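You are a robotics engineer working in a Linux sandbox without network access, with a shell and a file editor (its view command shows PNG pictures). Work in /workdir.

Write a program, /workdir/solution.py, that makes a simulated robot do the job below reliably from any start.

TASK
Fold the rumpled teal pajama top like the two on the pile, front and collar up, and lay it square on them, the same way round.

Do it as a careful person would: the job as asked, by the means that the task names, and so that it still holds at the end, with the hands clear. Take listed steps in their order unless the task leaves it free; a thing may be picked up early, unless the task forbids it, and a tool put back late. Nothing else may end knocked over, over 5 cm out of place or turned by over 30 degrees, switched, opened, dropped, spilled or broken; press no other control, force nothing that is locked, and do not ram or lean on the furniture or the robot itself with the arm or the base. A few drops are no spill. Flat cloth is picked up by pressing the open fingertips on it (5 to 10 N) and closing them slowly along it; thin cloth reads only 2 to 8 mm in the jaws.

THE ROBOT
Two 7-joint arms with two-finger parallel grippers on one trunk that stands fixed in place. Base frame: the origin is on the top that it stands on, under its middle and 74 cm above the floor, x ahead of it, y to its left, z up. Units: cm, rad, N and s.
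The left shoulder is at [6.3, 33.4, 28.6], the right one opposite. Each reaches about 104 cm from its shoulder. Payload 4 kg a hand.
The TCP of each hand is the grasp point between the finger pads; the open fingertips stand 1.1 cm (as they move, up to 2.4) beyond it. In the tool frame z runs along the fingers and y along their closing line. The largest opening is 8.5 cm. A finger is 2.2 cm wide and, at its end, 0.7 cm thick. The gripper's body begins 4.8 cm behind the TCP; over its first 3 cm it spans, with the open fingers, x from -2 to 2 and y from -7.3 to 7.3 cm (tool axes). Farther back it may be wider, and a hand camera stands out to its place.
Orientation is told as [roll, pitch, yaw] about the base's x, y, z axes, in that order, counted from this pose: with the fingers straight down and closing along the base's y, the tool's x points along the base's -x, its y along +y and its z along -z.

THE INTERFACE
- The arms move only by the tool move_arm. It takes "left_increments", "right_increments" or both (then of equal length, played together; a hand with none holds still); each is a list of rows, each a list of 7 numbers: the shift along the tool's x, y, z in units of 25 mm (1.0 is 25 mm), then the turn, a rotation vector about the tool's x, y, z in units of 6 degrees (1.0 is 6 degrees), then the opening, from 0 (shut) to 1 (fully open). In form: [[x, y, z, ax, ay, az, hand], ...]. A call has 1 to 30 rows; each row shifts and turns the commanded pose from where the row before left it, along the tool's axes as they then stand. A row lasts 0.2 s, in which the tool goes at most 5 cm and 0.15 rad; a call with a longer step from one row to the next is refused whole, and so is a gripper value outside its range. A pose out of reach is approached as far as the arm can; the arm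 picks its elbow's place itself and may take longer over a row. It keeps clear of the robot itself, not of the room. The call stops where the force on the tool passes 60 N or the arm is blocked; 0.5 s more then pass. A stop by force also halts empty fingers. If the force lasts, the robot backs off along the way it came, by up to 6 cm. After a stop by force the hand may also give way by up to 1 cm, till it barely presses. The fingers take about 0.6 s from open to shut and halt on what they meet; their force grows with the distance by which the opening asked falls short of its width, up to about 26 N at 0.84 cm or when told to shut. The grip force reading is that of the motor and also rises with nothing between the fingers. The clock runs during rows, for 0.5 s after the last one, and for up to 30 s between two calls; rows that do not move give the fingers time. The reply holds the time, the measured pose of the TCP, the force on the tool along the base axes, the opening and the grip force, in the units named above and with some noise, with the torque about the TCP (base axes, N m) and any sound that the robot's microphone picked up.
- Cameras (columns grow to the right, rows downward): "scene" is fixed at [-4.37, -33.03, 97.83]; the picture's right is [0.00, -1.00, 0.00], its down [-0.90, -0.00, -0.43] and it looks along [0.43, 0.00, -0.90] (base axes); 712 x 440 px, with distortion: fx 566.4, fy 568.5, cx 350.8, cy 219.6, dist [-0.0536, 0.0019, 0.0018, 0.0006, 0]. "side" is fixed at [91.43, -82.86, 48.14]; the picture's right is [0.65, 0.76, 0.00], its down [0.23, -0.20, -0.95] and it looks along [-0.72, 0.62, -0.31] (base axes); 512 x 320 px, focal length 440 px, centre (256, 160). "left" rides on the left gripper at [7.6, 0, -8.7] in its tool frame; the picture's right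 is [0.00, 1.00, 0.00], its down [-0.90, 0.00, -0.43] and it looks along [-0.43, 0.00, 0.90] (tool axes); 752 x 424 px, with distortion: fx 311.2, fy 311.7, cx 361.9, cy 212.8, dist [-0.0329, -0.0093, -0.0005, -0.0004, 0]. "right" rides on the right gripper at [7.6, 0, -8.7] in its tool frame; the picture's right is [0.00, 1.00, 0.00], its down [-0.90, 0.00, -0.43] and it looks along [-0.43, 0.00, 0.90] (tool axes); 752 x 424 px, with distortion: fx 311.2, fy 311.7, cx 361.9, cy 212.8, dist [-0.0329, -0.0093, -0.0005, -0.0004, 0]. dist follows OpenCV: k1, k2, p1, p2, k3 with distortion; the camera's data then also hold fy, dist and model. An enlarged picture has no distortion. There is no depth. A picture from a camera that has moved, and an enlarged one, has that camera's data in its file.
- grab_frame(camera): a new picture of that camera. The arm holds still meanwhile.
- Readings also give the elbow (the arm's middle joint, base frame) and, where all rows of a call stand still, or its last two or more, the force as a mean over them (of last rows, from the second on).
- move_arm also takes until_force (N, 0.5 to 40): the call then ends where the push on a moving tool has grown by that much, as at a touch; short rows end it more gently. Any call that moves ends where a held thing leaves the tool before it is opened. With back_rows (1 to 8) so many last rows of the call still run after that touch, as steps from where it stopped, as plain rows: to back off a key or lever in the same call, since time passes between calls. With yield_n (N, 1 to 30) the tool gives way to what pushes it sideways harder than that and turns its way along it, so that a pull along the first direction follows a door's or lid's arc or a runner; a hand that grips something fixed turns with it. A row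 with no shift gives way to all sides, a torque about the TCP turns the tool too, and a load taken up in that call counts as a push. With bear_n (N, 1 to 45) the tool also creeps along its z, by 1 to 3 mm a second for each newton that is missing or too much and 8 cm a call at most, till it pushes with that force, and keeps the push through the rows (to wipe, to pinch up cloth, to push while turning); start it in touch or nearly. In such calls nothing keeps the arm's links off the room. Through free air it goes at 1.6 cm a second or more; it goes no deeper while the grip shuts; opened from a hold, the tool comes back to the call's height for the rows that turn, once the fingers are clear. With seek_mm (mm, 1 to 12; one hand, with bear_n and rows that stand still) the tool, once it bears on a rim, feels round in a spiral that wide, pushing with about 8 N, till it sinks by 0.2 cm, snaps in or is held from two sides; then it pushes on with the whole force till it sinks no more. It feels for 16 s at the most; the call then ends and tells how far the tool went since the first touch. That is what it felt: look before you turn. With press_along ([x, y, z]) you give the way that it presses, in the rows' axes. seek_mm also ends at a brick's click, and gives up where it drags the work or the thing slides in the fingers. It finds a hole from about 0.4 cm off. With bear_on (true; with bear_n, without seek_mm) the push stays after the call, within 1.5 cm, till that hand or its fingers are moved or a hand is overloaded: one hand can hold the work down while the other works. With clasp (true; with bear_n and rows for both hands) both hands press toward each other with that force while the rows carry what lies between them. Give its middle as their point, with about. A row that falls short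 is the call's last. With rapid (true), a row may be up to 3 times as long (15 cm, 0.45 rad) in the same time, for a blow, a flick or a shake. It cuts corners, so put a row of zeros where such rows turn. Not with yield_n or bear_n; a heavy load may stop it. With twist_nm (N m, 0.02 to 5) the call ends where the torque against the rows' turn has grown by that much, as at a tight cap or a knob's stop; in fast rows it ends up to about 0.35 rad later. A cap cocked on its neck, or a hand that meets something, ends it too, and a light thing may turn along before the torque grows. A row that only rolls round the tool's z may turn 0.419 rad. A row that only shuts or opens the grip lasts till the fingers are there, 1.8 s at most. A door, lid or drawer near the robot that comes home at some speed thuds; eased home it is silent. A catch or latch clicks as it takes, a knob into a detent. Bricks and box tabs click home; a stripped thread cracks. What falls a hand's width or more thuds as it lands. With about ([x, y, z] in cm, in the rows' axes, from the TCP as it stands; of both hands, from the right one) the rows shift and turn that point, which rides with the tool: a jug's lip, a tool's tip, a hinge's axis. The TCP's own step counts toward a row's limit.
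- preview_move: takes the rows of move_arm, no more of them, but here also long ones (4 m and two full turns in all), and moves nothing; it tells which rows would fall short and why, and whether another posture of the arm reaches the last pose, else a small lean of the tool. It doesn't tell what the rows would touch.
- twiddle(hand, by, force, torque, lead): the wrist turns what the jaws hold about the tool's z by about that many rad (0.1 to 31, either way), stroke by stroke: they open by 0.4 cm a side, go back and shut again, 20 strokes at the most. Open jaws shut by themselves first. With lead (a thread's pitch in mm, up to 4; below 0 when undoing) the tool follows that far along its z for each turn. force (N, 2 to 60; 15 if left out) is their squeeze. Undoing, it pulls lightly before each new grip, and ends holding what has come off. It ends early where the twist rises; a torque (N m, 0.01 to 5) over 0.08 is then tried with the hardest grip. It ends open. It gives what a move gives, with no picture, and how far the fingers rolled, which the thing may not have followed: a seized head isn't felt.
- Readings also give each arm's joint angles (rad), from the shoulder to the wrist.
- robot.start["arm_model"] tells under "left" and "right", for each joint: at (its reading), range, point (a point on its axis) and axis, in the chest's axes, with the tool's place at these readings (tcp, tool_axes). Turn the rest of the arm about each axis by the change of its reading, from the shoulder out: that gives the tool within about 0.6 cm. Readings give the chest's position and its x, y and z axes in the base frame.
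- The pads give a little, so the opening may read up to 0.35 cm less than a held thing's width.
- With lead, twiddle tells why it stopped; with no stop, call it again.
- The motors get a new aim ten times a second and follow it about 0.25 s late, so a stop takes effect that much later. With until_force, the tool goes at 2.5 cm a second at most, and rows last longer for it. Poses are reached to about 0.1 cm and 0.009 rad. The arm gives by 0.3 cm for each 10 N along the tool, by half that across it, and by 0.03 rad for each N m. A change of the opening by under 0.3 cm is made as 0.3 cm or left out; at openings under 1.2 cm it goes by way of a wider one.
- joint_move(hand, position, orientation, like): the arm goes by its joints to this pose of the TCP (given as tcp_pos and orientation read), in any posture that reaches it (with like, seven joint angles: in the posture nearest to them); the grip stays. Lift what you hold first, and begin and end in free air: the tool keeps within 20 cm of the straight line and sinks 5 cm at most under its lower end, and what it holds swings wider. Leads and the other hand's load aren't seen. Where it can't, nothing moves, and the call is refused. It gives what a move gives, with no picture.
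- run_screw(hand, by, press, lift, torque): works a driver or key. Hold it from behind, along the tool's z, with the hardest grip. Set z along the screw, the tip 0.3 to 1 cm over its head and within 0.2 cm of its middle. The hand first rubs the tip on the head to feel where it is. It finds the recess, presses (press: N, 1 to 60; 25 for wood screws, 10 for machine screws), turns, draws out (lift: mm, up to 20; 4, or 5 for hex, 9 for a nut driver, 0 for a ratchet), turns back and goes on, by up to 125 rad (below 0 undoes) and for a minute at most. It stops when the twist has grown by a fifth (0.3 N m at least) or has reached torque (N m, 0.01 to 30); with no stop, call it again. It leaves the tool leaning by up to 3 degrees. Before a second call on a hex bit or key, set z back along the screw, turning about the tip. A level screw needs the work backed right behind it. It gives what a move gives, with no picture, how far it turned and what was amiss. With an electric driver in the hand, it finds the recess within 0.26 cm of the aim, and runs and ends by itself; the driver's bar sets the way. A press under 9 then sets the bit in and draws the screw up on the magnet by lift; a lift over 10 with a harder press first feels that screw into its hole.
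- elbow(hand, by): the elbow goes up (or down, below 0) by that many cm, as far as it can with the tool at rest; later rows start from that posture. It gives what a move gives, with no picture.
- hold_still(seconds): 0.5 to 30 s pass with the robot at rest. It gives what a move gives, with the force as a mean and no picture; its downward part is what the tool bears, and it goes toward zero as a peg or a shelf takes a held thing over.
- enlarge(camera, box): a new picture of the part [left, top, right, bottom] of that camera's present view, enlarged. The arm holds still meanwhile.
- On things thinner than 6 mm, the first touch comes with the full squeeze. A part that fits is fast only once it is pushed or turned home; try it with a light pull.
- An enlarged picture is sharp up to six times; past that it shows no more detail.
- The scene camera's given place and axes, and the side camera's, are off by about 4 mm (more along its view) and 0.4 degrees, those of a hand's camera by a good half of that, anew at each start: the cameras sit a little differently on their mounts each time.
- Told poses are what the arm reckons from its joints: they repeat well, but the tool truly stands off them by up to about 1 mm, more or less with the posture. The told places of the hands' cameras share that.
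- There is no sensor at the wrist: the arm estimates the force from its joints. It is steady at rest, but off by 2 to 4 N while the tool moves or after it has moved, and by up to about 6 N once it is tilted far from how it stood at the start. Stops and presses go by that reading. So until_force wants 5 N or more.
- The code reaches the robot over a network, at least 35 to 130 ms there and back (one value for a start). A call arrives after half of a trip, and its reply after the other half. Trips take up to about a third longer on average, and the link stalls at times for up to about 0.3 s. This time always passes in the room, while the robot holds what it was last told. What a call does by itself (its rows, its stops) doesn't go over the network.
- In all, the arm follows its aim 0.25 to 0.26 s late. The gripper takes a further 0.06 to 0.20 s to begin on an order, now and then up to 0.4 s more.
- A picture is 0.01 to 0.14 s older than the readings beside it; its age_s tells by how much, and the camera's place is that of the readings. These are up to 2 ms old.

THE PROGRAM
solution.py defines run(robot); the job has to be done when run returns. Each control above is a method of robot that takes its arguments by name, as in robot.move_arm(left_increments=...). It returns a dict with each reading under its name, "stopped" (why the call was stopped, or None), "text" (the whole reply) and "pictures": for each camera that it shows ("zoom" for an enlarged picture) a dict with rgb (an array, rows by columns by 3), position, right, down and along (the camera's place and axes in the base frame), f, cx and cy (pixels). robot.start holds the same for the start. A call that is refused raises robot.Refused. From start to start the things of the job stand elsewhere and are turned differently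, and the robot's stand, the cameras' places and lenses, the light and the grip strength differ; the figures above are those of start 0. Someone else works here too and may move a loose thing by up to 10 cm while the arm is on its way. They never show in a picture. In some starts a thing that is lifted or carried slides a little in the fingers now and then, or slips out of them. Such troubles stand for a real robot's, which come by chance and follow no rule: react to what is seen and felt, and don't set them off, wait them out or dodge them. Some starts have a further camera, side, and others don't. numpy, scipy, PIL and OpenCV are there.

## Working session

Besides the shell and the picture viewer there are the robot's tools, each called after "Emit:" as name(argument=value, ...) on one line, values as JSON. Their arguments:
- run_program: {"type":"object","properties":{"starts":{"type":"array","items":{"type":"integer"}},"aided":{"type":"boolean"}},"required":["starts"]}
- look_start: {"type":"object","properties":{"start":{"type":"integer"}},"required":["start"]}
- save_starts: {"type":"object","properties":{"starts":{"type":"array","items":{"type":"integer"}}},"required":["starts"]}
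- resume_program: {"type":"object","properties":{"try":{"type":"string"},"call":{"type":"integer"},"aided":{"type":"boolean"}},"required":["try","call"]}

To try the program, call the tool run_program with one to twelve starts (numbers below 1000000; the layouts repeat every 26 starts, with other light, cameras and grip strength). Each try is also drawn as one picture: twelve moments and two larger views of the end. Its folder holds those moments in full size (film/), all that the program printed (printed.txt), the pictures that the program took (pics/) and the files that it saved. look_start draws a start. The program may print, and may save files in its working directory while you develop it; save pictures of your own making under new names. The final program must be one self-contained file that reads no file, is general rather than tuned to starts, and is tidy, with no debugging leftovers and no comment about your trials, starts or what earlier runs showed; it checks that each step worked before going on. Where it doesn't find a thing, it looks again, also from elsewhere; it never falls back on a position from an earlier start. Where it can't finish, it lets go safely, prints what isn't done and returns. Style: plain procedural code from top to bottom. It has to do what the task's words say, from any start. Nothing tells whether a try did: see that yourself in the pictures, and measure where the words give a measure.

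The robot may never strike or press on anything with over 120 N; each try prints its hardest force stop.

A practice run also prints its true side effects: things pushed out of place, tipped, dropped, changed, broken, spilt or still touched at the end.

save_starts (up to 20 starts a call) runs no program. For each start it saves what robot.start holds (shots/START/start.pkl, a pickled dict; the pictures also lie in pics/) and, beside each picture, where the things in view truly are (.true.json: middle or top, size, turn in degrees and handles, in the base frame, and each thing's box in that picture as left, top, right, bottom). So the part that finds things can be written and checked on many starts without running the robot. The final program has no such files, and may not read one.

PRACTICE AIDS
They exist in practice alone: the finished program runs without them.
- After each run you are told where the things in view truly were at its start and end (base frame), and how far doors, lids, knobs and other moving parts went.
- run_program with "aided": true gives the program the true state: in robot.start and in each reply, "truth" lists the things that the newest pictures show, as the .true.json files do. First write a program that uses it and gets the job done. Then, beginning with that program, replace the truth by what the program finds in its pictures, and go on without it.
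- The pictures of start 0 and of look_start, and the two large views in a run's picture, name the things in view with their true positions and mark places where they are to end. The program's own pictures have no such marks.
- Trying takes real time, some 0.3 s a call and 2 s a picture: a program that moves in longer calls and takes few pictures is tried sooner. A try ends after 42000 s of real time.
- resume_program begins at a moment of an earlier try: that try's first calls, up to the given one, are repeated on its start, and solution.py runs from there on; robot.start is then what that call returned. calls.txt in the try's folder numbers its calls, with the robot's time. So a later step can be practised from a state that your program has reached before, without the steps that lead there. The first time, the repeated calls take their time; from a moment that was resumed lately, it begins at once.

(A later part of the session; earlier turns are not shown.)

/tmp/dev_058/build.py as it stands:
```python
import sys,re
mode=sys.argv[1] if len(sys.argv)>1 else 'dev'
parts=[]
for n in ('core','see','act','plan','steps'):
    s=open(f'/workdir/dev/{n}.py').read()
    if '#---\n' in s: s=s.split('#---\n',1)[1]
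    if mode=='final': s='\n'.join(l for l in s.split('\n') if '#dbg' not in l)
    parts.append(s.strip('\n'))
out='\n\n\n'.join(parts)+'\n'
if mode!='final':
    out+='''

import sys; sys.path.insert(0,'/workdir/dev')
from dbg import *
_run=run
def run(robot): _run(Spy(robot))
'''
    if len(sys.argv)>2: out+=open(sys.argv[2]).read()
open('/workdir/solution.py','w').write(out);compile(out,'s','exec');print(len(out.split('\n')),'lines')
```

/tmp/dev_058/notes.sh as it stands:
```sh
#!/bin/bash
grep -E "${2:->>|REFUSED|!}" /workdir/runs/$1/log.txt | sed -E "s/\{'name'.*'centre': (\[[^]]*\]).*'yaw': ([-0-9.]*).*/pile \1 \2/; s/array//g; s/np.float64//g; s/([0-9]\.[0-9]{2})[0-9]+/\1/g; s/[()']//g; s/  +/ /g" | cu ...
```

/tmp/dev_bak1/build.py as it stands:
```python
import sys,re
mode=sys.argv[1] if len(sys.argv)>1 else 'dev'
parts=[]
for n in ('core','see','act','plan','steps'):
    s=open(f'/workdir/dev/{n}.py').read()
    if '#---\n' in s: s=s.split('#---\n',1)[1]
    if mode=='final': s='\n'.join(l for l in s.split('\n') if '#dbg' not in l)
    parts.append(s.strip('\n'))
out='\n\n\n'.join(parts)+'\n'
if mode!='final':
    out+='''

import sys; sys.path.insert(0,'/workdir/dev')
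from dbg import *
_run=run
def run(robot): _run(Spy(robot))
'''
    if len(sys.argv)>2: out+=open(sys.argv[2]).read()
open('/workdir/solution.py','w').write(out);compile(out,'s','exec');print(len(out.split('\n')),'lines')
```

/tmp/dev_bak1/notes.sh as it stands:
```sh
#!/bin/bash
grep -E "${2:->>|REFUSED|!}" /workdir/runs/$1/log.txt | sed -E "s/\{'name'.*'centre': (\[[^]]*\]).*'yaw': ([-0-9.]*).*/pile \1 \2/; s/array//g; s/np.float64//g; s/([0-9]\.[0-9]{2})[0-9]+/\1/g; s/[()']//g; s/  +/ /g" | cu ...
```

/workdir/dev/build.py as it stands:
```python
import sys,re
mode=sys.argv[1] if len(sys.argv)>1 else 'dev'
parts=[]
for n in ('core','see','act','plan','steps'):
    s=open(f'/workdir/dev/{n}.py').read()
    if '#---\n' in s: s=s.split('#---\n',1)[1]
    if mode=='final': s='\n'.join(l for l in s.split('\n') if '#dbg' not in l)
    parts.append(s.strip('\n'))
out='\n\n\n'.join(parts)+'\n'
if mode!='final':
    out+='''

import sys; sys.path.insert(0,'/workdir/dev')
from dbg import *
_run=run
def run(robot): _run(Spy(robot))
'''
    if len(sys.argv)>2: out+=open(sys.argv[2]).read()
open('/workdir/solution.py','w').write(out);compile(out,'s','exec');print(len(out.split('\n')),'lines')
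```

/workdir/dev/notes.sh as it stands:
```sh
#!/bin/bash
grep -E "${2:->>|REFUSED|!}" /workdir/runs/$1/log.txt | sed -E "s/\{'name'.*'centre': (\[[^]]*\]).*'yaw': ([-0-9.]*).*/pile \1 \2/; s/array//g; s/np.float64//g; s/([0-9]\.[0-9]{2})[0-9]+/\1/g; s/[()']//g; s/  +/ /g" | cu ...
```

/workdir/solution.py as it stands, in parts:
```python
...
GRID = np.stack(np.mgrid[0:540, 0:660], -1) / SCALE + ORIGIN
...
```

View /tmp/a.jpg

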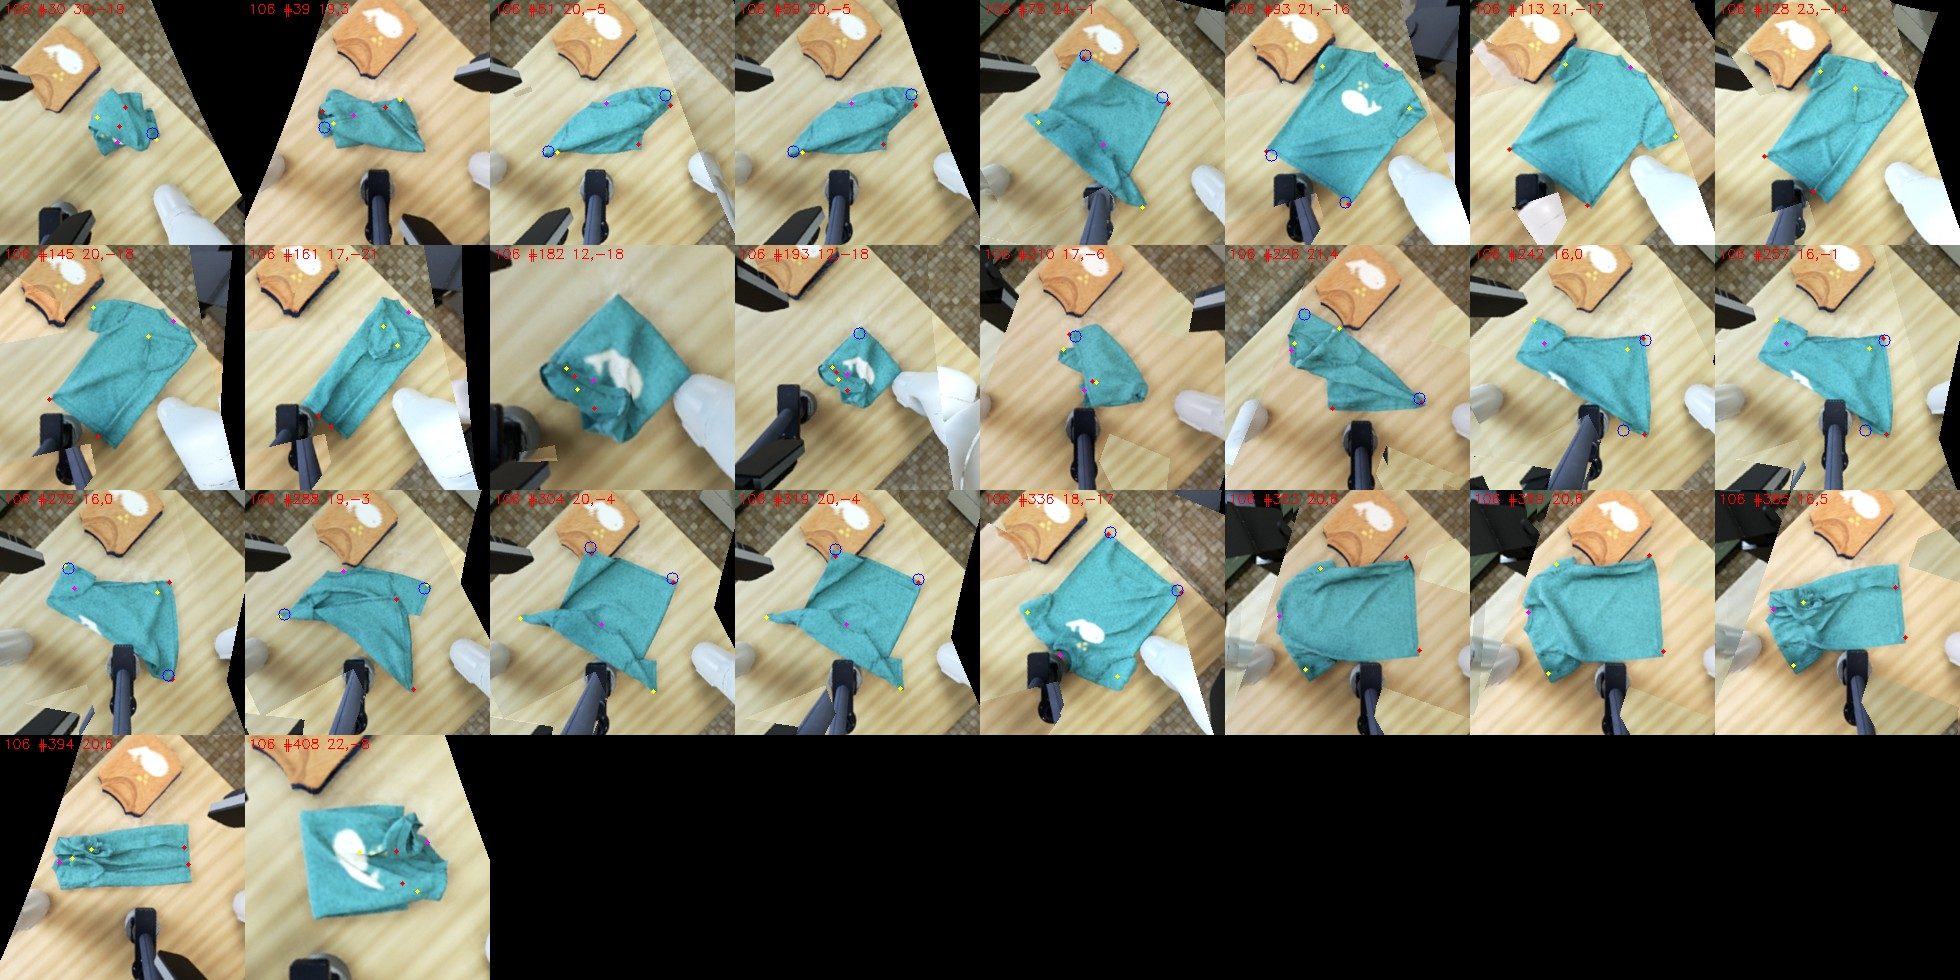

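```bash
cd /workdir/dev; cat dbg.py | head -50; grep -n -A32 '>> cross' /workdir/runs/061_start106/log.txt | cut -c1-260
```

```text
import time,pickle,os
import numpy as np
from types import SimpleNamespace
np.set_printoptions(suppress=True,linewidth=200)
class Spy:
    """wraps the robot, logs calls"""
    def __init__(s,robot):
        s._r=robot;s.log=open('log.txt','a');s.start=robot.start;s.Refused=robot.Refused;s.truth=robot.start.get('truth');s.t=robot.start.get('time',0) or 0;s.n=0;s.k=0;s.pile=None;s.seen(robot.start)
    def say(s,*a): print(*a,file=s.log,flush=True)
    def seen(s,r):
        s.truth=r.get('truth') or s.truth
        for t in s.truth or []:
            if t['name'].startswith('folded') and t['centre'][2]>2: s.pile=t
    def shirt(s):
        for t in s.truth or []:
            if t['name'].startswith('teal'): return t
    def __getattr__(s,name):
        f=getattr(s._r,name)
        def g(**kw):
            t=time.time()
            try: r=f(**kw)
            except s.Refused as e: s.say('REFUSED',name,e);raise
            s.seen(r)
            if name=='preview_move': return r
            s.k+=1
            if name in('grab_frame','enlarge'):
                s.n+=1;c=list(r['pictures'].values())[0];T=s.shirt();pickle.dump((c,T),open(f"p{s.n:02d}_{kw['camera']}.pkl",'wb'))
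                s.say(f"#{s.k} pic p{s.n:02d} {kw['camera']}",*([T['own_corners'],'neck',T['neck'],'open',T['lies_open'],'top',T['top_z']] if T else []));return r
            hs=[h for h in('left','right') if h+'_increments' in kw or kw.get('hand')==h]
            n=len(kw.get(hs[0]+'_increments',[])) if hs else 0
            s.say(f"#{s.k} {name} t={r['time']:.1f} (+{r['time']-s.t:.1f}, {n} rows) real {time.time()-t:.0f}s",r['stopped'] or '');s.t=r['time']
            for h in hs: s.say('    ',h[0],r[h+'_tcp_pos'],np.degrees(r[h+'_orientation']).round(),'F',r[h+'_force'],'gap',r[h+'_finger_gap'],r[h+'_grasp_force'],'q',np.round(r[h+'_joint angles'],1))
            for l in r['text'].split('\n'):
                if not l.startswith(('left_','right_','time','chest')) and 'joints allow a turn' not in l: s.say('     !',l[:250])
            return r
        return g
def startno(): return int(os.getcwd().split('start')[-1].split('_')[0])
361:>> cross 12
362-#162 joint_move t=559.5 (+9.9, 0 rows) real 105s 
363-     r [25.14, -37.91, 13.09] [   0.   54. -128.] F [0.1, 1.1, 1.8] gap 8.51 0.2 q [-1.9  0.8 -0.7  2.5 -0.5  0.7  2.6]
364-#163 joint_move t=565.6 (+6.1, 0 rows) real 79s 
365-     l [35.66, -26.66, 13.19] [-0.  0. 52.] F [0.0, 1.0, -1.2] gap 8.51 0.0 q [ 1.2  1.   0.3  0.8 -0.3  1.4  1.3]
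366-#164 move_arm t=567.4 (+1.8, 6 rows) real 29s 
367-     l [35.63, -26.71, 2.57] [-0.  0. 52.] F [1.3, 0.6, 4.6] gap 4.64 0.7 q [ 1.2  1.1  0.3  0.9 -0.3  1.2  1.3]
368-     r [25.06, -37.68, 2.44] [  -1.   55. -128.] F [-0.1, 1.2, 13.7] gap 4.67 0.7 q [-1.9  1.2 -0.6  2.5 -0.3  0.3  2.7]
369-#165 move_arm t=568.9 (+1.5, 2 rows) real 30s 
370-     l [33.79, -25.34, 2.84] [-0.  0. 52.] F [-0.1, -1.7, 5.3] gap 0.35 28.1 q [ 1.3  1.1  0.3  1.  -0.3  1.1  1.3]
371-     r [23.31, -36.29, 2.68] [   0.   54. -128.] F [-1.0, 0.8, 11.3] gap 0.7 5.3 q [-1.9  1.2 -0.6  2.5 -0.2  0.3  2.6]
372-#166 move_arm t=576.1 (+7.2, 30 rows) real 126s 
373-     l [10.64, -5.42, 11.84] [-6. 37. 50.] F [0.5, 0.6, -1.1] gap 4.06 0.0 q [ 0.3  0.7 -1.   2.4 -0.4 -0.1  1.6]
374-     r [3.99, -17.93, 12.0] [ -21.  -23. -124.] F [-0.4, 1.9, 1.8] gap 3.97 0.0 q [ 0.3  0.4 -0.8  2.5 -0.2  0.7 -0. ]
375-#167 move_arm t=577.1 (+1.0, 2 rows) real 12s 
376-     l [10.74, -5.43, 14.54] [-7. 40. 50.] F [-0.9, 0.0, -0.9] gap 4.48 0.0 q [ 0.2  0.7 -1.1  2.4 -0.4 -0.   1.6]
377-     r [3.5, -17.72, 15.03] [  -8.  -18. -127.] F [1.3, 2.5, 2.8] gap 4.54 0.0 q [ 0.5  0.2 -0.8  2.4 -0.2  0.8 -0.3]
378-#168 move_arm t=579.6 (+2.5, 4 rows) real 30s 
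379-     l [15.7, 2.56, 23.03] [-3. 20. 52.] F [1.5, -0.1, 0.1] gap 4.48 0.2 q [-0.1  0.1 -1.1  2.2 -0.3  0.8  1.5]
380-     r [-2.65, -25.89, 22.93] [  16.  -12. -130.] F [0.0, 1.9, 1.5] gap 4.54 0.1 q [ 1.2 -0.2 -0.8  2.3 -0.2  1.3 -1. ]
381-#169 joint_move t=587.0 (+7.4, 0 rows) real 62s 
382-     r [30.06, -61.66, 34.28] [  0.  15. 130.] F [-1.0, 2.9, 3.1] gap 4.54 0.1 q [-0.9 -0.  -0.1  1.8 -0.   1.1  0. ]
383-#170 joint_move t=592.0 (+5.0, 0 rows) real 43s 
384-     l [41.33, 4.51, 34.68] [  0.  14. 141.] F [0.0, -0.7, 0.4] gap 4.48 0.1 q [ 0.6  0.2 -0.1  1.6  0.   1.1 -0. ]
385-#171 move_arm t=593.4 (+1.4, 2 rows) real 15s 
386-     l [41.33, 4.5, 34.68] [  0.  14. 141.] F [-0.1, -0.9, 0.4] gap 8.48 0.0 q [ 0.6  0.2 -0.1  1.6  0.   1.1 -0. ]
387-#172 pic p31 left [[5.0, -15.0, 0.6], [10.5, -11.5, 0.8], [11.9, -10.1, 0.9], [8.2, -12.1, 1.9]] neck [9.7, -14.8, 3.1] open 0.25 top 6.1
388->> pile [45.37  1.23] [ 45.57   0.93 136.8 ] {'name': 'folded pajama top', 'centre': [45.3, 1.0, 3.1], 'size': [18.9, 22.9, 2.1], 'yaw': 46.0, 'tilt': 0, 'foot_top_z': [2.1, 4.2]}
389-#173 joint_move t=596.4 (+3.0, 0 rows) real 29s 
390-     l [14.47, -14.26, 34.63] [  0.  14. 100.] F [0.6, 0.5, 0.2] gap 8.48 0.1 q [ 1.4  0.2  0.   1.5 -0.   1.2  0. ]
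391-#174 move_arm t=597.4 (+1.0, 2 rows) real 10s 
392-     l [14.51, -14.29, 34.65] [  0.  14. 100.] F [0.8, 0.4, 0.3] gap 8.48 0.1 q [ 1.4  0.2  0.   1.5 -0.   1.2  0. ]
393-#175 pic p32 left [[5.0, -15.0, 0.6], [10.5, -11.5, 0.8], [11.9, -10.1, 0.9], [8.2, -12.1, 1.9]] neck [9.7, -14.8, 3.1] open 0.25 top 6.1
--
883:>> cross 0
884-#395 joint_move t=1380.4 (+4.2, 0 rows) real 3s 
885-     r [12.97, 24.2, 13.4] [   0.  -24. -176.] F [0.1, 3.6, 2.2] gap 8.51 0.0 q [ 1.2  0.9  0.   1.1 -0.4  1.3 -1. ]
886-REFUSED joint_move it found no way there; nothing moved
887-#396 joint_move t=1383.3 (+2.9, 0 rows) real 2s 
888-     l [40.42, 25.8, 18.4] [  -0.  -27. -176.] F [0.6, 0.0, -1.0] gap 4.51 0.1 q [-0.   0.6 -0.2  1.6  0.   1.4 -0.3]
889-#397 move_arm t=1384.9 (+1.6, 4 rows) real 1s 
890-     l [26.4, 25.04, 13.48] [  -0.  -27. -176.] F [0.0, -0.4, -1.5] gap 4.51 0.1 q [ 0.   0.4 -0.2  2.1 -0.   1.1 -0.3]
891-#398 move_arm t=1386.7 (+1.8, 6 rows) real 8s 
892-     l [26.45, 24.99, 2.61] [   0.  -27. -176.] F [-0.1, 0.0, 5.9] gap 4.54 0.5 q [ 0.1  0.7 -0.2  2.2 -0.   0.7 -0.3]
893-     r [13.0, 24.27, 2.7] [   0.  -24. -176.] F [0.9, 2.7, 8.3] gap 4.67 1.6 q [ 1.2  1.  -0.   1.2 -0.4  1.1 -1. ]
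894-#399 move_arm t=1388.2 (+1.5, 2 rows) real 18s 
895-     l [26.61, 22.68, 2.79] [   0.  -27. -176.] F [1.6, 0.0, 2.5] gap 0.29 28.0 q [ 0.1  0.7 -0.2  2.2 -0.   0.7 -0.3]
896-     r [13.17, 22.05, 2.95] [   0.  -24. -176.] F [0.4, 2.9, 7.2] gap 0.48 27.5 q [ 1.2  1.  -0.   1.3 -0.4  1.1 -0.9]
897-#400 move_arm t=1393.4 (+5.2, 22 rows) real 55s 
898-     l [29.08, -20.24, 15.19] [  -1.  -10. -176.] F [1.4, 0.2, -1.2] gap 4.48 0.1 q [ 1.   0.8 -0.3  1.1  0.   1.3 -1.2]
899-     r [14.96, -20.67, 14.98] [  18.    8. -174.] F [0.3, -0.6, 2.2] gap 4.51 0.1 q [ 1.8  0.1  0.4  2.5  0.3  0.9 -1.5]
900-#401 move_arm t=1394.7 (+1.3, 3 rows) real 1s 
901-     l [38.86, -19.24, 23.22] [  -1.   -5. -176.] F [0.3, 0.6, -0.7] gap 4.48 0.0 q [ 0.9  0.9 -0.2  0.8  0.1  1.6 -1.1]
902-     r [5.23, -21.66, 23.09] [  14.    3. -175.] F [0.9, 2.8, 2.6] gap 4.51 0.0 q [ 1.9 -0.2  0.2  2.3  0.1  1.3 -1.7]
903-#402 joint_move t=1403.1 (+8.4, 0 rows) real 6s 
904-     r [30.08, -61.64, 34.22] [ -0.  15. 130.] F [0.5, 2.7, 2.7] gap 4.51 0.0 q [-0.8 -0.   0.1  1.8  0.   1.1  0. ]
905-#403 joint_move t=1407.1 (+4.0, 0 rows) real 3s 
906-     l [41.56, 4.2, 34.69] [  0.  14. 141.] F [1.1, 0.8, -1.0] gap 4.48 0.0 q [ 0.6  0.2 -0.1  1.6  0.   1.1 -0. ]
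907-#404 move_arm t=1408.5 (+1.4, 2 rows) real 1s 
908-     l [41.55, 4.2, 34.68] [  0.  14. 141.] F [1.2, 0.9, -1.0] gap 8.48 0.0 q [ 0.6  0.2 -0.1  1.6  0.   1.1 -0. ]
909-#405 pic p75 left [[23.0, -12.9, 0.6], [17.5, -14.0, 0.8], [16.2, -16.6, 0.1], [22.9, -6.6, 1.0]] neck [24.5, -18.3, 0.6] open 0.27 top 5.9
910->> pile [45.57  0.93] [ 45.57   0.93 136.8 ] {'name': 'folded pajama top', 'centre': [45.3, 1.0, 3.1], 'size': [18.9, 22.9, 2.1], 'yaw': 46.0, 'tilt': 0, 'foot_top_z': [2.1, 4.2]}
911-#406 joint_move t=1410.8 (+2.3, 0 rows) real 2s 
912-     l [19.2, -3.38, 34.69] [ -0.  14. 110.] F [1.2, -0.6, 0.0] gap 8.48 0.0 q [ 0.9  0.  -0.3  1.8  0.   1.1 -0. ]
913-#407 move_arm t=1411.8 (+1.0, 2 rows) real 1s 
914-     l [19.28, -3.38, 34.67] [ -0.  14. 110.] F [1.1, -0.9, 0.1] gap 8.48 0.1 q [ 0.9  0.  -0.3  1.8  0.   1.1 -0. ]
915-#408 pic p76 left [[23.0, -12.9, 0.6], [17.5, -14.0, 0.8], [16.2, -16.6, 0.1], [22.9, -6.6, 1.0]] neck [24.5, -18.3, 0.6] open 0.27 top 5.9
```

```bash
cd /workdir/dev; for r in 118 132; do bash notes.sh 061_start$r | cut -c1-200 | grep -v '^>> chest\|hem option\|REFUSED'; echo; done; python3 seq.py 9 220 38 061_118 061_132
```

```text
>> pile [52. -0.67] [ 52.1 0.93 137. ] pile [52.4, 1.0, 3.1] 46.0
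>> STATE mid [ 32.76 -14.06] 0.5 area 330.89 hem None
>> lay {left: [ 30.37, -23.91]} [ 11.4 -15.2 64.5 57. ] [0] 53 turn [-6.76]
>> STATE mid [17.72 4.34] 0.5 area 447.56 hem None
>> lay {right: [20.70, 21.22]} [ 11.4 14.8 -64.5 57. ] [0] 53 turn [42.16]
>> STATE mid [23.14 -7.02] 0.5 area 657.89 hem None
>> lay {left: [11.64, 15.23], right: [ 26.66, -27.91]} [ 11.4 -30.8 34.5 45. ] [-22.25, 22.25] 41 turn [-2.08 -2.76]
>> STATE mid [ 23.27 -22.83] 0.5 area 924.89 hem None
>> lay {right: [ 42.80, -22.82], left: [ -0.32 , -13.88]} [ 11.4 -30.8 34.5 45. ] [-22.25, 22.25] 41 turn [-50.89 -31.69]
>> STATE mid [ 21.88 -21.97] 0.5 area 1031.44 hem [ 34.55 -12.04 -143.09] misfit 0.38 4.0 reach -24.42 23.78 cramped 0.0 0.0 print False flat False False
>> lay {right: [ 42.23, -23.27], left: [25.82, -1.58]} [ 10.2 -6.2 -44.5 42. ] [-13.87, 13.87] 43 turn [98.59 98.59]
>> STATE mid [ 24.49 -19.91] 0.5 area 1340.56 hem [ 8.57 -6.09 -40.38] misfit 0.26 0.48 reach -18.24 19.64 cramped 0.0 0.0 print True flat True False
>> lay {left: [17.15, 4.46], right: [ -0.46, -16.25]} [ 10.2 -6.2 -44.5 42. ] [13.87, -13.87] 43 turn [175.88 175.88]
 ! left hand out of reach, approached as far as the arm can: row 16 row 16: the arm would meet the other arm; short by 0.5 cm and 0.01 rad
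 ! left hand out of reach, approached as far as the arm can: row 1 row 1: the arm would meet the other arm; short by 2.5 cm and 0.07 rad
 ! right hand out of reach, approached as far as the arm can: row 1 row 1: the arm would meet the other arm; short by 2.5 cm and 0.05 rad
>> CUT SHORT [False, False]
 ! left hand out of reach, approached as far as the arm can: row 5 row 5: the arm would meet the other arm; short by 3.5 cm and 0.0 rad
 ! right hand out of reach, approached as far as the arm can: row 27 row 27: the arm would meet the other arm; short by 1.5 cm and 0.12 rad
 ! right hand out of reach, approached as far as the arm can: row 1 row 1: the arm would meet the other arm; short by 1.3 cm and 0.10 rad
>> STATE mid [ 31.11 -27.64] 0.5 area 815.89 hem None
>> lay {right: [ 19.65, -43.03 ], left: [ 47.27, -22.45]} [ 13.2 -30.2 47. 45. ] [-18.47, 18.47] 41 turn [ 73.59 116.11]
>> STATE mid [ 23.57 -19.99] 0.5 area 1043.89 hem [ 34.97 -7.86 -130.94] misfit 0.23 2.38 reach -19.96 21.79 cramped 0.0 0.0 print False flat False False
>> lay {right: [ 45.11, -16.91], left: [24.43, 0.75 ]} [ 10.2 -6.2 -44.5 42. ] [-13.87, 13.87] 43 turn [86.44 86.44]
>> STATE mid [ 17.21 -17.57] 0.5 area 1351.0 hem [ 1.32 -2.77 -43.92] misfit 0.17 0.95 reach -19.74 19.64 cramped 0.0 0.0 print True flat True False
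>> lay {left: [10.60 , 7.16], right: [ -8.25 , -12.42]} [ 10.2 -6.2 -44.5 42. ] [13.87, -13.87] 43 turn [179.42 179.42]
>> STATE mid [ 25.61 -19.51] 0.5 area 1457.11 hem [ 9.36 -4.88 -40.75] misfit 0.24 1.28 reach -21.45 24.14 cramped 0.78 0.0 print False flat True True
>> side 1 13.7 2.2 20.44 29.49 -20.0
>> FOLDED mid [ 27.91 -16.27] 0.6 [1] [ 9.58 -5.24 -40.2 ] [ 0.64 -0.01 0.37 0.13 0.11] [-0.21 0.05 0.05]
>> side -1 13.2 2.2 16.9 28.7 0.0
>> FOLDED mid [ 25.82 -18.46] 0.6 [1, -1] [ 9.76 -4.62 -40.95] [0.7 0.3 0.41 0.5 0.36] [0.67 0.27 0.38 0.55 0.38]
>> cross 8
>> MISS [0.24, 0.0]
>> FAILED PINCH
>> FOLDED mid [ 25.63 -18.24] 0.6 [1, -1] [ 9.65 -4.5 -40.99] [0.92 0.3 0.64 0.49 0.36] [1.2 0.46 0.63 0.77 0.31]
>> cross 8
>> pile [52.1 0.93] [ 52.7 0.83 136.8 ] pile [52.4, 1.0, 3.1] 46.0
>> STACK mid [ 21.7 -13.5] 1.2 [ 21.02 -13.42 142.1 ] [21.96 22.77] out 2.06 on pile [-32.07 13.33] 5.3 collar -0.5
>> flaw 2.19 [24.39 23.83] 0.18
>> STATE mid [ 21.74 -13.47] 0.5 area 497.22 hem None
>> lay {left: [ 22.69, -26.15]} [ 11.4 -15.2 64.5 57. ] [0] 53 turn [-33.55]
>> STATE mid [18.13 -1.65] 0.5 area 471.56 hem None
>> lay {left: [25.07, 10.14]} [ 11.4 -15.2 64.5 57. ] [0] 53 turn [20.75]
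>> STATE mid [21.27 4.95] 0.5 area 553.11 hem None
>> lay {right: [ 10.32, -15.23], left: [35.02, 19.23]} [ 12. -30.2 34.5 45. ] [-22.25, 22.25] 41 turn [51.81 70.97]
>> STATE mid [ 23.16 -25.37] 0.5 area 1002.89 hem None
>> lay {right: [ 24.63, -48.05], left: [32.03, -7.30]} [ 43.2 -27.2 125.5 37. ] [21.95, -21.95] 41 turn [-82.43 -28.36]
>> STATE mid [ 33.23 -18.98] 0.5 area 1158.11 hem [ 23.2 -4.11 -56.1 ] misfit 0.21 3.99 reach -23.17 21.84 cramped 0.23 0.0 print True flat False False
>> lay {left: [34.37, 3.63], right: [ 12.13, -12.03 ]} [ 7.8 -5.6 -40. 42. ] [13.87, -13.87] 43 turn [196.1 196.1]
>> STATE mid [ 22.17 -16.7 ] 0.5 area 1442.0 hem [ 4.35 -3.95 -33.53] misfit 0.16 1.33 reach -19.63 25.1 cramped 1.70 0.0 print False flat True True
>> side 1 13.7 2.2 20.74 29.49 -20.0
>> FOLDED mid [ 24.04 -13.35] 0.6 [1] [ 5.11 -3.92 -35.14] [0.02 0.19 0.29 0.7 1.12] [-0.24 0.01 0.08]
>> side -1 13.3 2.2 16.5 32.35 0.0
>> FOLDED mid [ 22.06 -15.69] 0.6 [1, -1] [ 4.88 -4.07 -33.98] [0.28 0.4 0.33 0.41 0.62] [0.18 0.38 0.62 0.91 0.2 ]
>> cross 8
>> MISS [0.35, 0.0]
>> FAILED PINCH
>> FOLDED mid [ 22.1 -15.68] 0.6 [1, -1] [ 4.91 -4.09 -34.01] [0.48 0.46 0.43 0.65 0.62] [0.52 0.59 0.89 0.91 0.44]
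>> cross 8
>> pile [52.7 0.83] [ 52.7 0.83 136.8 ] pile [52.4, 1.0, 3.1] 46.0
>> STACK mid [ 16.89 -12.08] 1.2 [ 16.37 -11.8 150. ] [19.56 22.92] out 0.46 on pile [-34.08 17.83] 13.2 collar -0.25
>> flaw 0.67 [20.23 23.52] 0.12
>> error 36.77 pile [52.4, 1.0, 3.1] 46.0
>> tow 3.05 right -90 [ 13.12 -17.43 60. 13.12 -17.43 64.58 20.54 -1.82 64.58 20.54 -1.82 64.58 27.96 13.78 64.58 27.96 13.78 46.8 28.64 14.51 46.8 ]
>> pile [52.7 0.83] [ 52.7 0.73 137. ] pile [52.4, 1.0, 3.1] 46.0
>> STACK mid [33.94 19.84] 1.2 [ 33.51 20.24 138.87] [19.14 22.2 ] out 0.37 on pile [ 1.18 27.34] 1.87 collar -0.75
>> flaw 0.62 [19.74 22.54] 0.11
>> error 28.01 pile [52.4, 1.0, 3.1] 46.0
>> tow 0.61 left 180 [ 28.62 24.52 318.87 28.62 24.52 314.89 37.92 15.18 314.89 37.92 15.18 314.89 47.21 5.85 314.89 47.21 5.85 317. 47.95 5.17 317. ]
>> STACK mid [53.38 0.77] 5.4 [ 53.07 1.03 138.36] [19.18 23.14] out 0.73 on pile [ 0.46 -0.07] 1.36 collar 0.5
>> flaw 0.76 [20.37 23.67] 0.13
>> error 0.88 pile [52.4, 1.0, 3.1] 46.0

>> pile [46.67 -0.67] [ 45.27 1.23 136.4 ] pile [45.3, 1.0, 3.1] 46.0
>> STATE mid [ 29.93 -18.64] 0.5 area 317.0 hem None
>> lay {left: [ 26.45, -27.94]} [ 10.8 -15.2 64.5 57. ] [0] 53 turn [-4.57]
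>> STATE mid [17.57 1.28] 0.5 area 372.89 hem None
>> lay {right: [23.02, 15.02]} [ 11.4 14.8 -64.5 57. ] [0] 53 turn [51.92]
>> STATE mid [21.54 -5.47] 0.5 area 575.33 hem None
>> lay {left: [11.74 , 14.92], right: [ 33.91, -22.41]} [ 7.8 4. -30. 45. ] [-22.25, 22.25] 41 turn [-49.73 -59.5 ]
>> STATE mid [15.56 0.52] 0.5 area 736.89 hem None
>> lay {left: [26.30, 10.80]} [ 10.8 -15.2 64.5 57. ] [0] 53 turn [41.42]
>> STATE mid [19.54 2.22] 0.5 area 615.0 hem None
>> lay {right: [ 12.26, -15.21 ], left: [28.65, 20.37]} [ 12. 2.8 -38.5 37. ] [-20.84, 20.84] 41 turn [-22.74 -11.23]
>> STATE mid [18.71 -3.62] 0.5 area 823.33 hem None
>> lay {right: [36.33, -7.34], left: [19.41, 15.62]} [ 7.2 -5. -41.5 47. ] [13.87, -13.87] 43 turn [-60.32 -60.32]
>> MISS [0.24, 0.0]
>> FAILED PINCH
>> STATE mid [18.51 -3.88] 0.5 area 829.89 hem None
>> lay {right: [36.27, -7.36 ], left: [18.73, 15.20 ]} [ 7.2 -5. -41.5 47. ] [13.87, -13.87] 43 turn [-61.43 -61.43]
>> STATE mid [ 21.59 -15.2 ] 0.5 area 1128.56 hem None
>> lay {right: [ 20.05 , -36.16], left: [36.16, -8.75]} [ 34.2 -6.2 -135.5 31. ] [17.14, -17.14] 41 turn [ 54.7 114.84]
>> STATE mid [ 22.96 -11.8 ] 0.5 area 1075.78 hem [ 10.3 -24.04 46.09] misfit 0.52 3.95 reach -17.08 24.4 cramped 0.0 3.06 print False flat False False
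>> lay {left: [ 1.47, -13.59], right: [ 20.65, -32.89]} [ 7.2 -5. -41.5 47. ] [-13.87, 13.87] 43 turn [-87.59 -87.59]
>> STATE mid [ 22.66 -16.64] 0.5 area 1348.67 hem [ 5.29 -4.75 -34.37] misfit 0.21 0.20 reach -19.28 19.53 cramped 5.33 0.0 print False flat True True
>> side 1 12.8 2.2 17.5 28.84 -3.6
>> FOLDED mid [ 24.74 -13.57] 0.6 [1] [ 4.99 -5.03 -33.3 ] [-0.11 -0.21 -0.17 -0.75 -1.24] [ 0.09 0.05 -0.24]
>> FOLDED mid [ 22.12 -18.15] 0.6 [1] [ 2.48 -9.17 -34.06] [1.27 0.79 0.53 0.11 0.26] [ 0.06 0.03 -0.04]
>> side -1 12.9 2.2 18.15 28.26 -10.91
>> FOLDED mid [ 19.54 -20.99] 0.6 [1, -1] [ 2.44 -8.71 -35.79] [0.6 0.22 0.2 0.11 0.24] [0.66 0.14 0.37 0.59 0.09]
>> cross 12
>> pile [45.27 1.23] [ 45.37 1.13 136.2 ] pile [45.3, 1.0, 3.1] 46.0
>> STACK mid [ 15.01 -19.19] 1.2 [ 14.52 -19.12 134.93] [19.47 21.31] out 1.35 on pile [-35.96 8.25] -1.27 collar -1.25
>> flaw 0.9 [19.82 22.87] 0.14
>> error 36.48 pile [45.3, 1.0, 3.1] 46.0
>> tow 3.56 right -90 [ 9.92 -23.71 44.93 9.92 -23.71 65.74 15.34 -11.68 65.74 15.34 -11.68 78.24 20.76 14.34 78.24 20.76 14.34 46.2 21.45 15.06 46.2 ]
>> pile [45.37 1.13] [ 45.47 1.13 136.2 ] pile [45.3, 1.0, 3.1] 46.0
>> STACK mid [25.93 20.65] 1.2 [ 25.61 20.74 135.47] [19.56 21.03] out 1.13 on pile [ 0.4 27.9] -0.73 collar -1.0
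>> flaw 0.83 [20.39 22.37] 0.14
>> error 28.96 pile [45.3, 1.0, 3.1] 46.0
>> tow 0.4 left 180 [ 20.98 25.29 315.47 20.98 25.29 315.09 37.51 8.81 315.09 37.51 8.81 315.62 40.05 6.32 315.62 40.05 6.32 316.2 40.78 5.63 316.2 ]
>> STACK mid [45.8 2.16] 5.4 [ 45.6 2.52 132.09] [19.26 23.36] out 0.4 on pile [1.09 0.87] -4.11 collar 0.25
>> flaw 0.56 [20.06 23.32] 0.1
>> error 2.09 pile [45.3, 1.0, 3.1] 46.0
```

View /tmp/a.jpg

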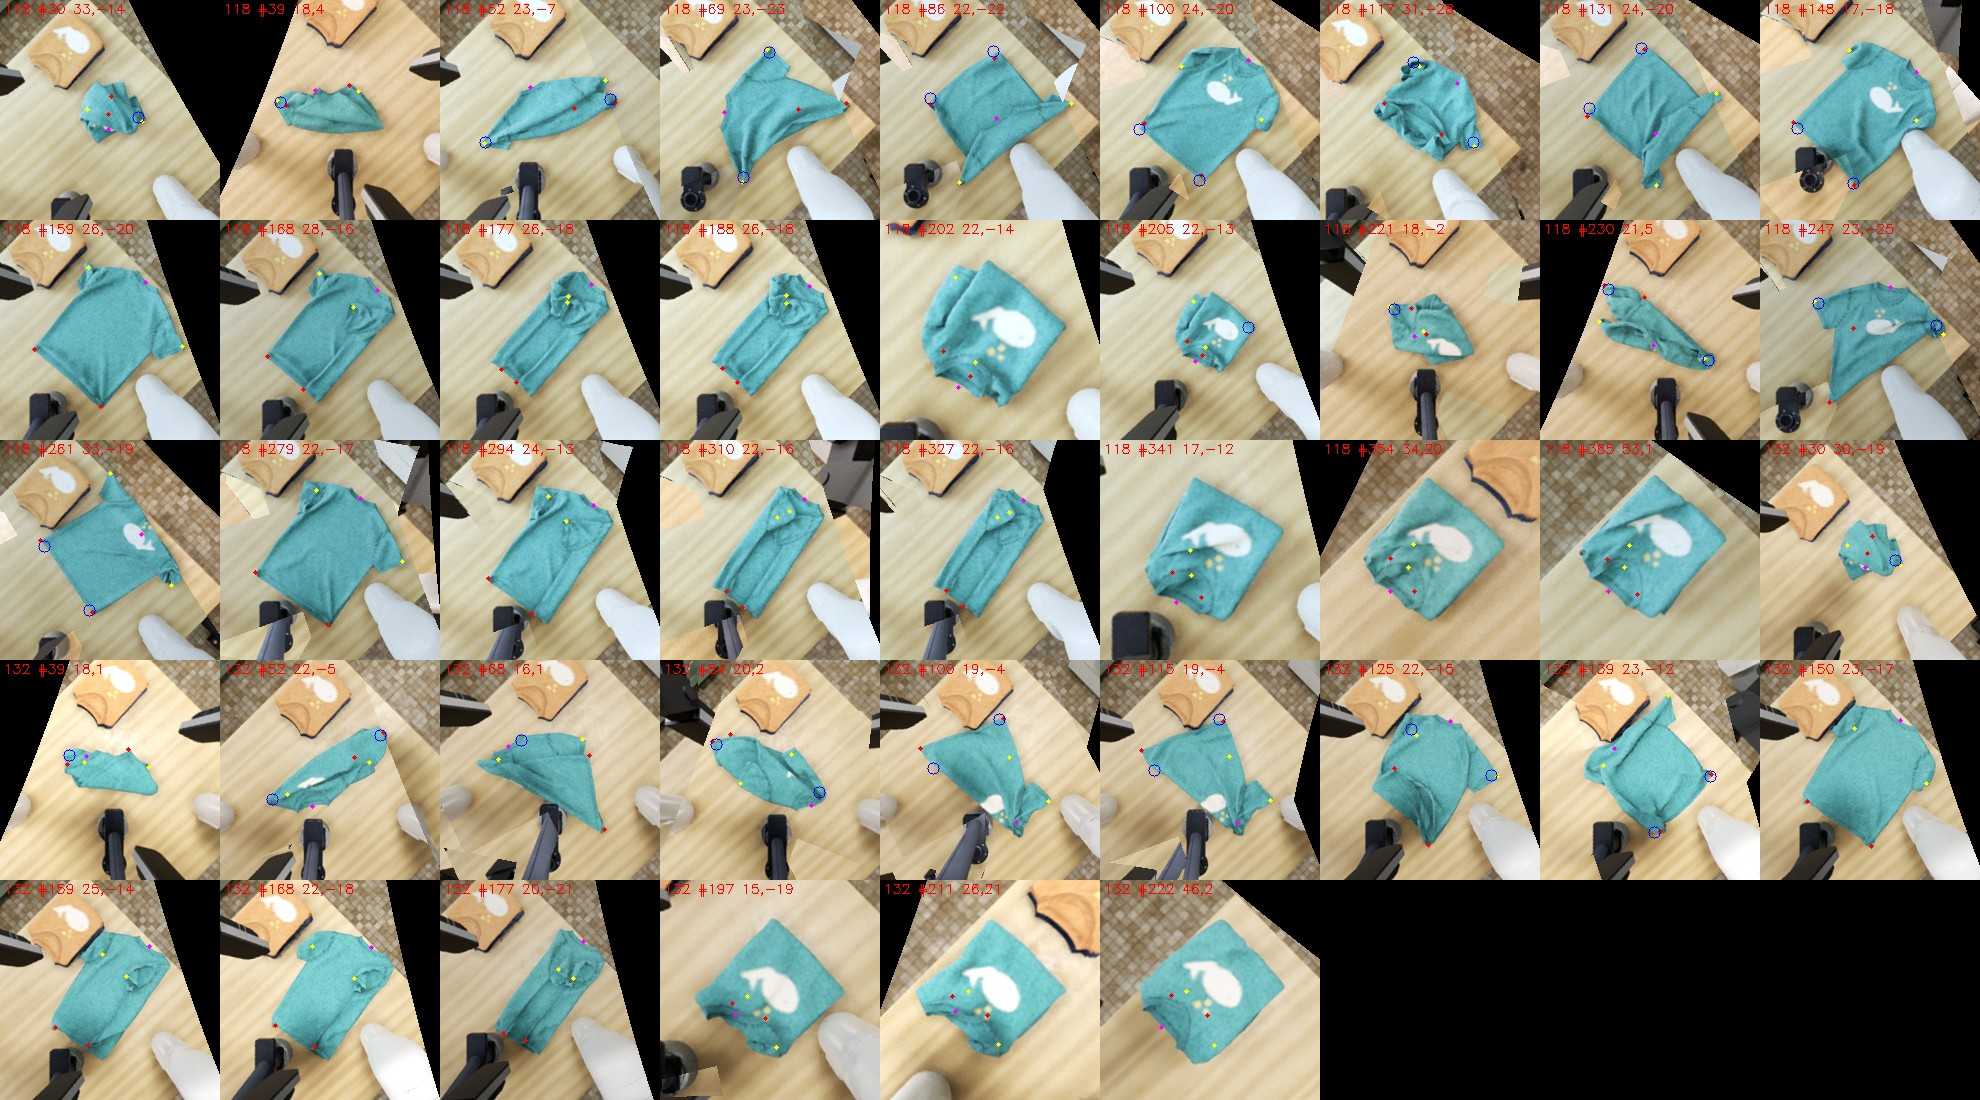

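```bash
cd /workdir/dev; python3 build.py final; cd ..; grep -n 'note\|dbg\|open(\|pickle' solution.py; python3 -m pyflakes solution.py 2>&1 | head; python3 - <<'E'
import ast,re
s=open('/workdir/solution.py').read();t=ast.parse(s)
names=[n.name for n in t.body if isinstance(n,ast.FunctionDef)]
for n in t.body:
    if isinstance(n,ast.Assign):
        names+=[x.id for x in ast.walk(n.targets[0]) if isinstance(x,ast.Name)]
print([n for n in names if len(re.findall(r'\b'+n+r'\b',s))<2]);print(s[:900])
E
rm -rf /tmp/dev_062; mkdir /tmp/dev_062; cp dev/{core,see,act,plan,steps}.py /tmp/dev_062
```

```text
1350 lines
python3.13: No module named pyflakes
[]
from functools import lru_cache
from itertools import combinations, permutations
from types import SimpleNamespace

import cv2
import numpy as np
from numpy.linalg import norm
from scipy import ndimage
from scipy.optimize import least_squares
from scipy.spatial.transform import Rotation

HANDS = ("left", "right")
OTHER = {"left": "right", "right": "left"}
SHOULDER = {"left": np.array([6.0, 33.0, 28.6]), "right": np.array([6.0, -33.0, 28.6])}
FEET = (np.zeros(2), SHOULDER["left"][:2], SHOULDER["right"][:2])
BRACKET, MAST_SLOPE = np.array([5.0, 0.0, 10.0]), np.array([-0.23, 0.0])
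UPPER_ARM, FOREARM, HAND, TIP = 42.1, 31.4, 33.3, 2.33
CAMERA_AT, CAMERA_TILT = np.array([7.6, 0.0, -8.7 - TIP]), 25.5
DOWN = np.diag([-1.0, 1.0, -1.0])
OPEN, HOVER = 8.5, 11


def unit(v):
    return np.asarray(v, float) / max(norm(v), 1e-9)


def way(degrees):
    return np.stack([np.cos(np.radians(degrees)), np
```

```bash
cd /workdir/dev; python3 - <<'E'
s=open('core.py').read()
doc='''"""Folds the teal pajama top and lays it on the pile.

The hands' cameras find the table, the pile and the top. The top is lifted and drawn out until it lies flat and front down,
its sides are folded in and its collar end is brought over, and it is then towed onto the pile. Each step is checked in a
picture, and a fold that isn't neat is shaken out and made again.

Lengths are in cm and angles in degrees. A frame is [x, y, heading] on the table. A pose is that of the shut fingertips:
[x, y, z, yaw, gap, lean along x, lean along y]. Fields and masks are maps of the table, laid out like GRID.
"""
'''
open('core.py','w').write(doc+s)
E
python3 build.py final; cp core.py /tmp/dev_062/; head -14 ../solution.py
```

```text
1359 lines
"""Folds the teal pajama top and lays it on the pile.

The hands' cameras find the table, the pile and the top. The top is lifted and drawn out until it lies flat and front down,
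its sides are folded in and its collar end is brought over, and it is then towed onto the pile. Each step is checked in a
picture, and a fold that isn't neat is shaken out and made again.

Lengths are in cm and angles in degrees. A frame is [x, y, heading] on the table. A pose is that of the shut fingertips:
[x, y, z, yaw, gap, lean along x, lean along y]. Fields and masks are maps of the table, laid out like GRID.
"""
from functools import lru_cache
from itertools import combinations, permutations
from types import SimpleNamespace

import cv2
```

Emit:
run_program(starts=[160,161,162,163,164,165])

```text
start 160: the program ran to its end; ended at 1041 s after 317 calls; force stops 0; side effects: none; picture: runs/062_start160/film.png
truly, at the start (base frame, cm): teal pajama top middle [46.1, 0.5, 2.2], its own corners (two of the hem, then the upper outer ends) [[50.5, 3.9, 0.3], [45.8, -0.2, 0.2], [41.5, 5.8, 0.1], [52.9, -9.8, 0.2]], the middle of its top edge [42.4, -4.0, 0.2], 22% lying open; folded pajama top middle [56.4, 27.7, 3.1], turned 91.0 degrees; folded pajama top middle [55.6, 27.6, 1.0], turned 89.0 degrees
truly, at the end (base frame, cm): teal pajama top middle [57.3, 26.6, 5.4], its own corners (two of the hem, then the upper outer ends) [[50.8, 23.7, 5.3], [49.3, 30.9, 5.0], [53.5, 29.8, 4.8], [56.5, 27.4, 4.9]], the middle of its top edge [44.7, 26.0, 4.1], 29% lying open; folded pajama top middle [56.4, 27.7, 3.1], turned 91.0 degrees; folded pajama top middle [55.6, 27.6, 1.0], turned 89.0 degrees
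The top lies folded on the pile.

start 161: the program ran to its end; ended at 1429 s after 446 calls; force stops 0; side effects: none; picture: runs/062_start161/film.png
truly, at the start (base frame, cm): teal pajama top middle [38.1, -29.4, 2.2], its own corners (two of the hem, then the upper outer ends) [[42.5, -32.8, 0.3], [37.4, -29.3, 0.2], [42.0, -23.6, 0.1], [30.0, -38.7, 0.2]], the middle of its top edge [32.9, -27.0, 0.2], 22% lying open; folded pajama top middle [59.5, -6.1, 3.1], turned 46.0 degrees; folded pajama top middle [58.8, -5.7, 1.0], turned 44.0 degrees
truly, at the end (base frame, cm): teal pajama top middle [59.8, -7.5, 5.3], its own corners (two of the hem, then the upper outer ends) [[52.3, -6.6, 5.4], [57.0, 0.2, 5.1], [59.1, -0.7, 5.1], [54.1, -3.8, 4.8]], the middle of its top edge [51.3, 1.3, 4.3], 30% lying open; folded pajama top middle [59.5, -6.1, 3.1], turned 46.0 degrees; folded pajama top middle [58.8, -5.7, 1.0], turned 44.0 degrees
The top lies folded on the pile.

start 162: the program ran to its end; ended at 1565 s after 457 calls; force stops 0; side effects: none; picture: runs/062_start162/film.png
truly, at the start (base frame, cm): teal pajama top middle [20.0, 16.0, 2.2], its own corners (two of the hem, then the upper outer ends) [[16.4, 20.2, 0.3], [20.6, 15.7, 0.2], [14.8, 11.2, 0.1], [29.9, 23.2, 0.2]], the middle of its top edge [24.5, 12.5, 0.2], 22% lying open
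truly, at the end (base frame, cm): teal pajama top middle [-12.4, 22.6, 5.6], its own corners (two of the hem, then the upper outer ends) [[-8.5, 16.1, 5.3], [-13.0, 15.0, 5.2], [-17.2, 22.6, 5.1], [-6.4, 17.8, 5.1]], the middle of its top edge [-12.7, 9.7, 4.3], 28% lying open; folded pajama top middle [-12.7, 21.3, 3.1], turned -179.0 degrees; folded pajama top middle [-12.6, 20.6, 1.0], turned 179.0 degrees
The top lies folded on the pile.

start 163: the program ran to its end; ended at 399 s after 138 calls; force stops 0; side effects: none; picture: runs/062_start163/film.png
truly, at the start (base frame, cm): teal pajama top middle [54.0, -53.5, 2.2], its own corners (two of the hem, then the upper outer ends) [[58.4, -56.9, 0.3], [53.3, -53.4, 0.2], [58.0, -47.8, 0.1], [45.9, -62.7, 0.2]], the middle of its top edge [48.8, -51.1, 0.2], 22% lying open
truly, at the end (base frame, cm): teal pajama top middle [81.5, -35.8, 5.5], its own corners (two of the hem, then the upper outer ends) [[76.6, -37.3, 5.5], [80.2, -29.0, 4.5], [75.6, -34.4, 5.2], [74.7, -40.6, 5.4]], the middle of its top edge [71.2, -26.9, 4.5], 29% lying open; folded pajama top middle [80.7, -34.4, 3.1], turned 46.0 degrees; folded pajama top middle [80.0, -34.0, 1.0], turned 44.0 degrees
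The top lies folded on the pile.

start 164: the program ran to its end; ended at 387 s after 127 calls; force stops 0; side effects: none; picture: runs/062_start164/film.png
truly, at the start (base frame, cm): teal pajama top middle [52.4, -47.3, 2.2], its own corners (two of the hem, then the upper outer ends) [[58.0, -47.5, 0.3], [51.8, -47.6, 0.2], [52.3, -40.3, 0.1], [51.1, -59.5, 0.2]], the middle of its top edge [46.7, -48.4, 0.2], 22% lying open
truly, at the end (base frame, cm): teal pajama top middle [82.3, -36.1, 5.5], its own corners (two of the hem, then the upper outer ends) [[77.3, -34.5, 4.7], [81.5, -28.5, 4.7], [81.4, -32.6, 4.7], [72.8, -33.0, 4.3]], the middle of its top edge [74.5, -25.5, 4.3], 29% lying open; folded pajama top middle [80.7, -34.4, 3.1], turned 46.0 degrees; folded pajama top middle [80.0, -34.0, 1.0], turned 44.0 degrees
The top lies folded on the pile.

start 165: the program ran to its end; ended at 659 s after 201 calls; force stops 0; side effects: none; picture: runs/062_start165/film.png
truly, at the start (base frame, cm): teal pajama top middle [30.9, -26.2, 2.2], its own corners (two of the hem, then the upper outer ends) [[33.1, -31.3, 0.3], [30.4, -25.7, 0.2], [37.2, -23.1, 0.1], [19.3, -30.2, 0.2]], the middle of its top edge [27.6, -21.5, 0.2], 22% lying open; folded pajama top middle [57.7, -26.4, 3.1], turned 1.0 degrees; folded pajama top middle [57.6, -25.6, 1.0], turned -1.0 degrees
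truly, at the end (base frame, cm): teal pajama top middle [57.6, -28.3, 5.2], its own corners (two of the hem, then the upper outer ends) [[53.7, -23.4, 4.9], [61.8, -22.6, 5.1], [59.4, -24.4, 5.3], [54.1, -23.1, 5.2]], the middle of its top edge [58.8, -15.6, 4.3], 31% lying open; folded pajama top middle [57.7, -26.4, 3.1], turned 1.0 degrees; folded pajama top middle [57.6, -25.6, 1.0], turned -1.0 degrees
The top lies folded on the pile.
```

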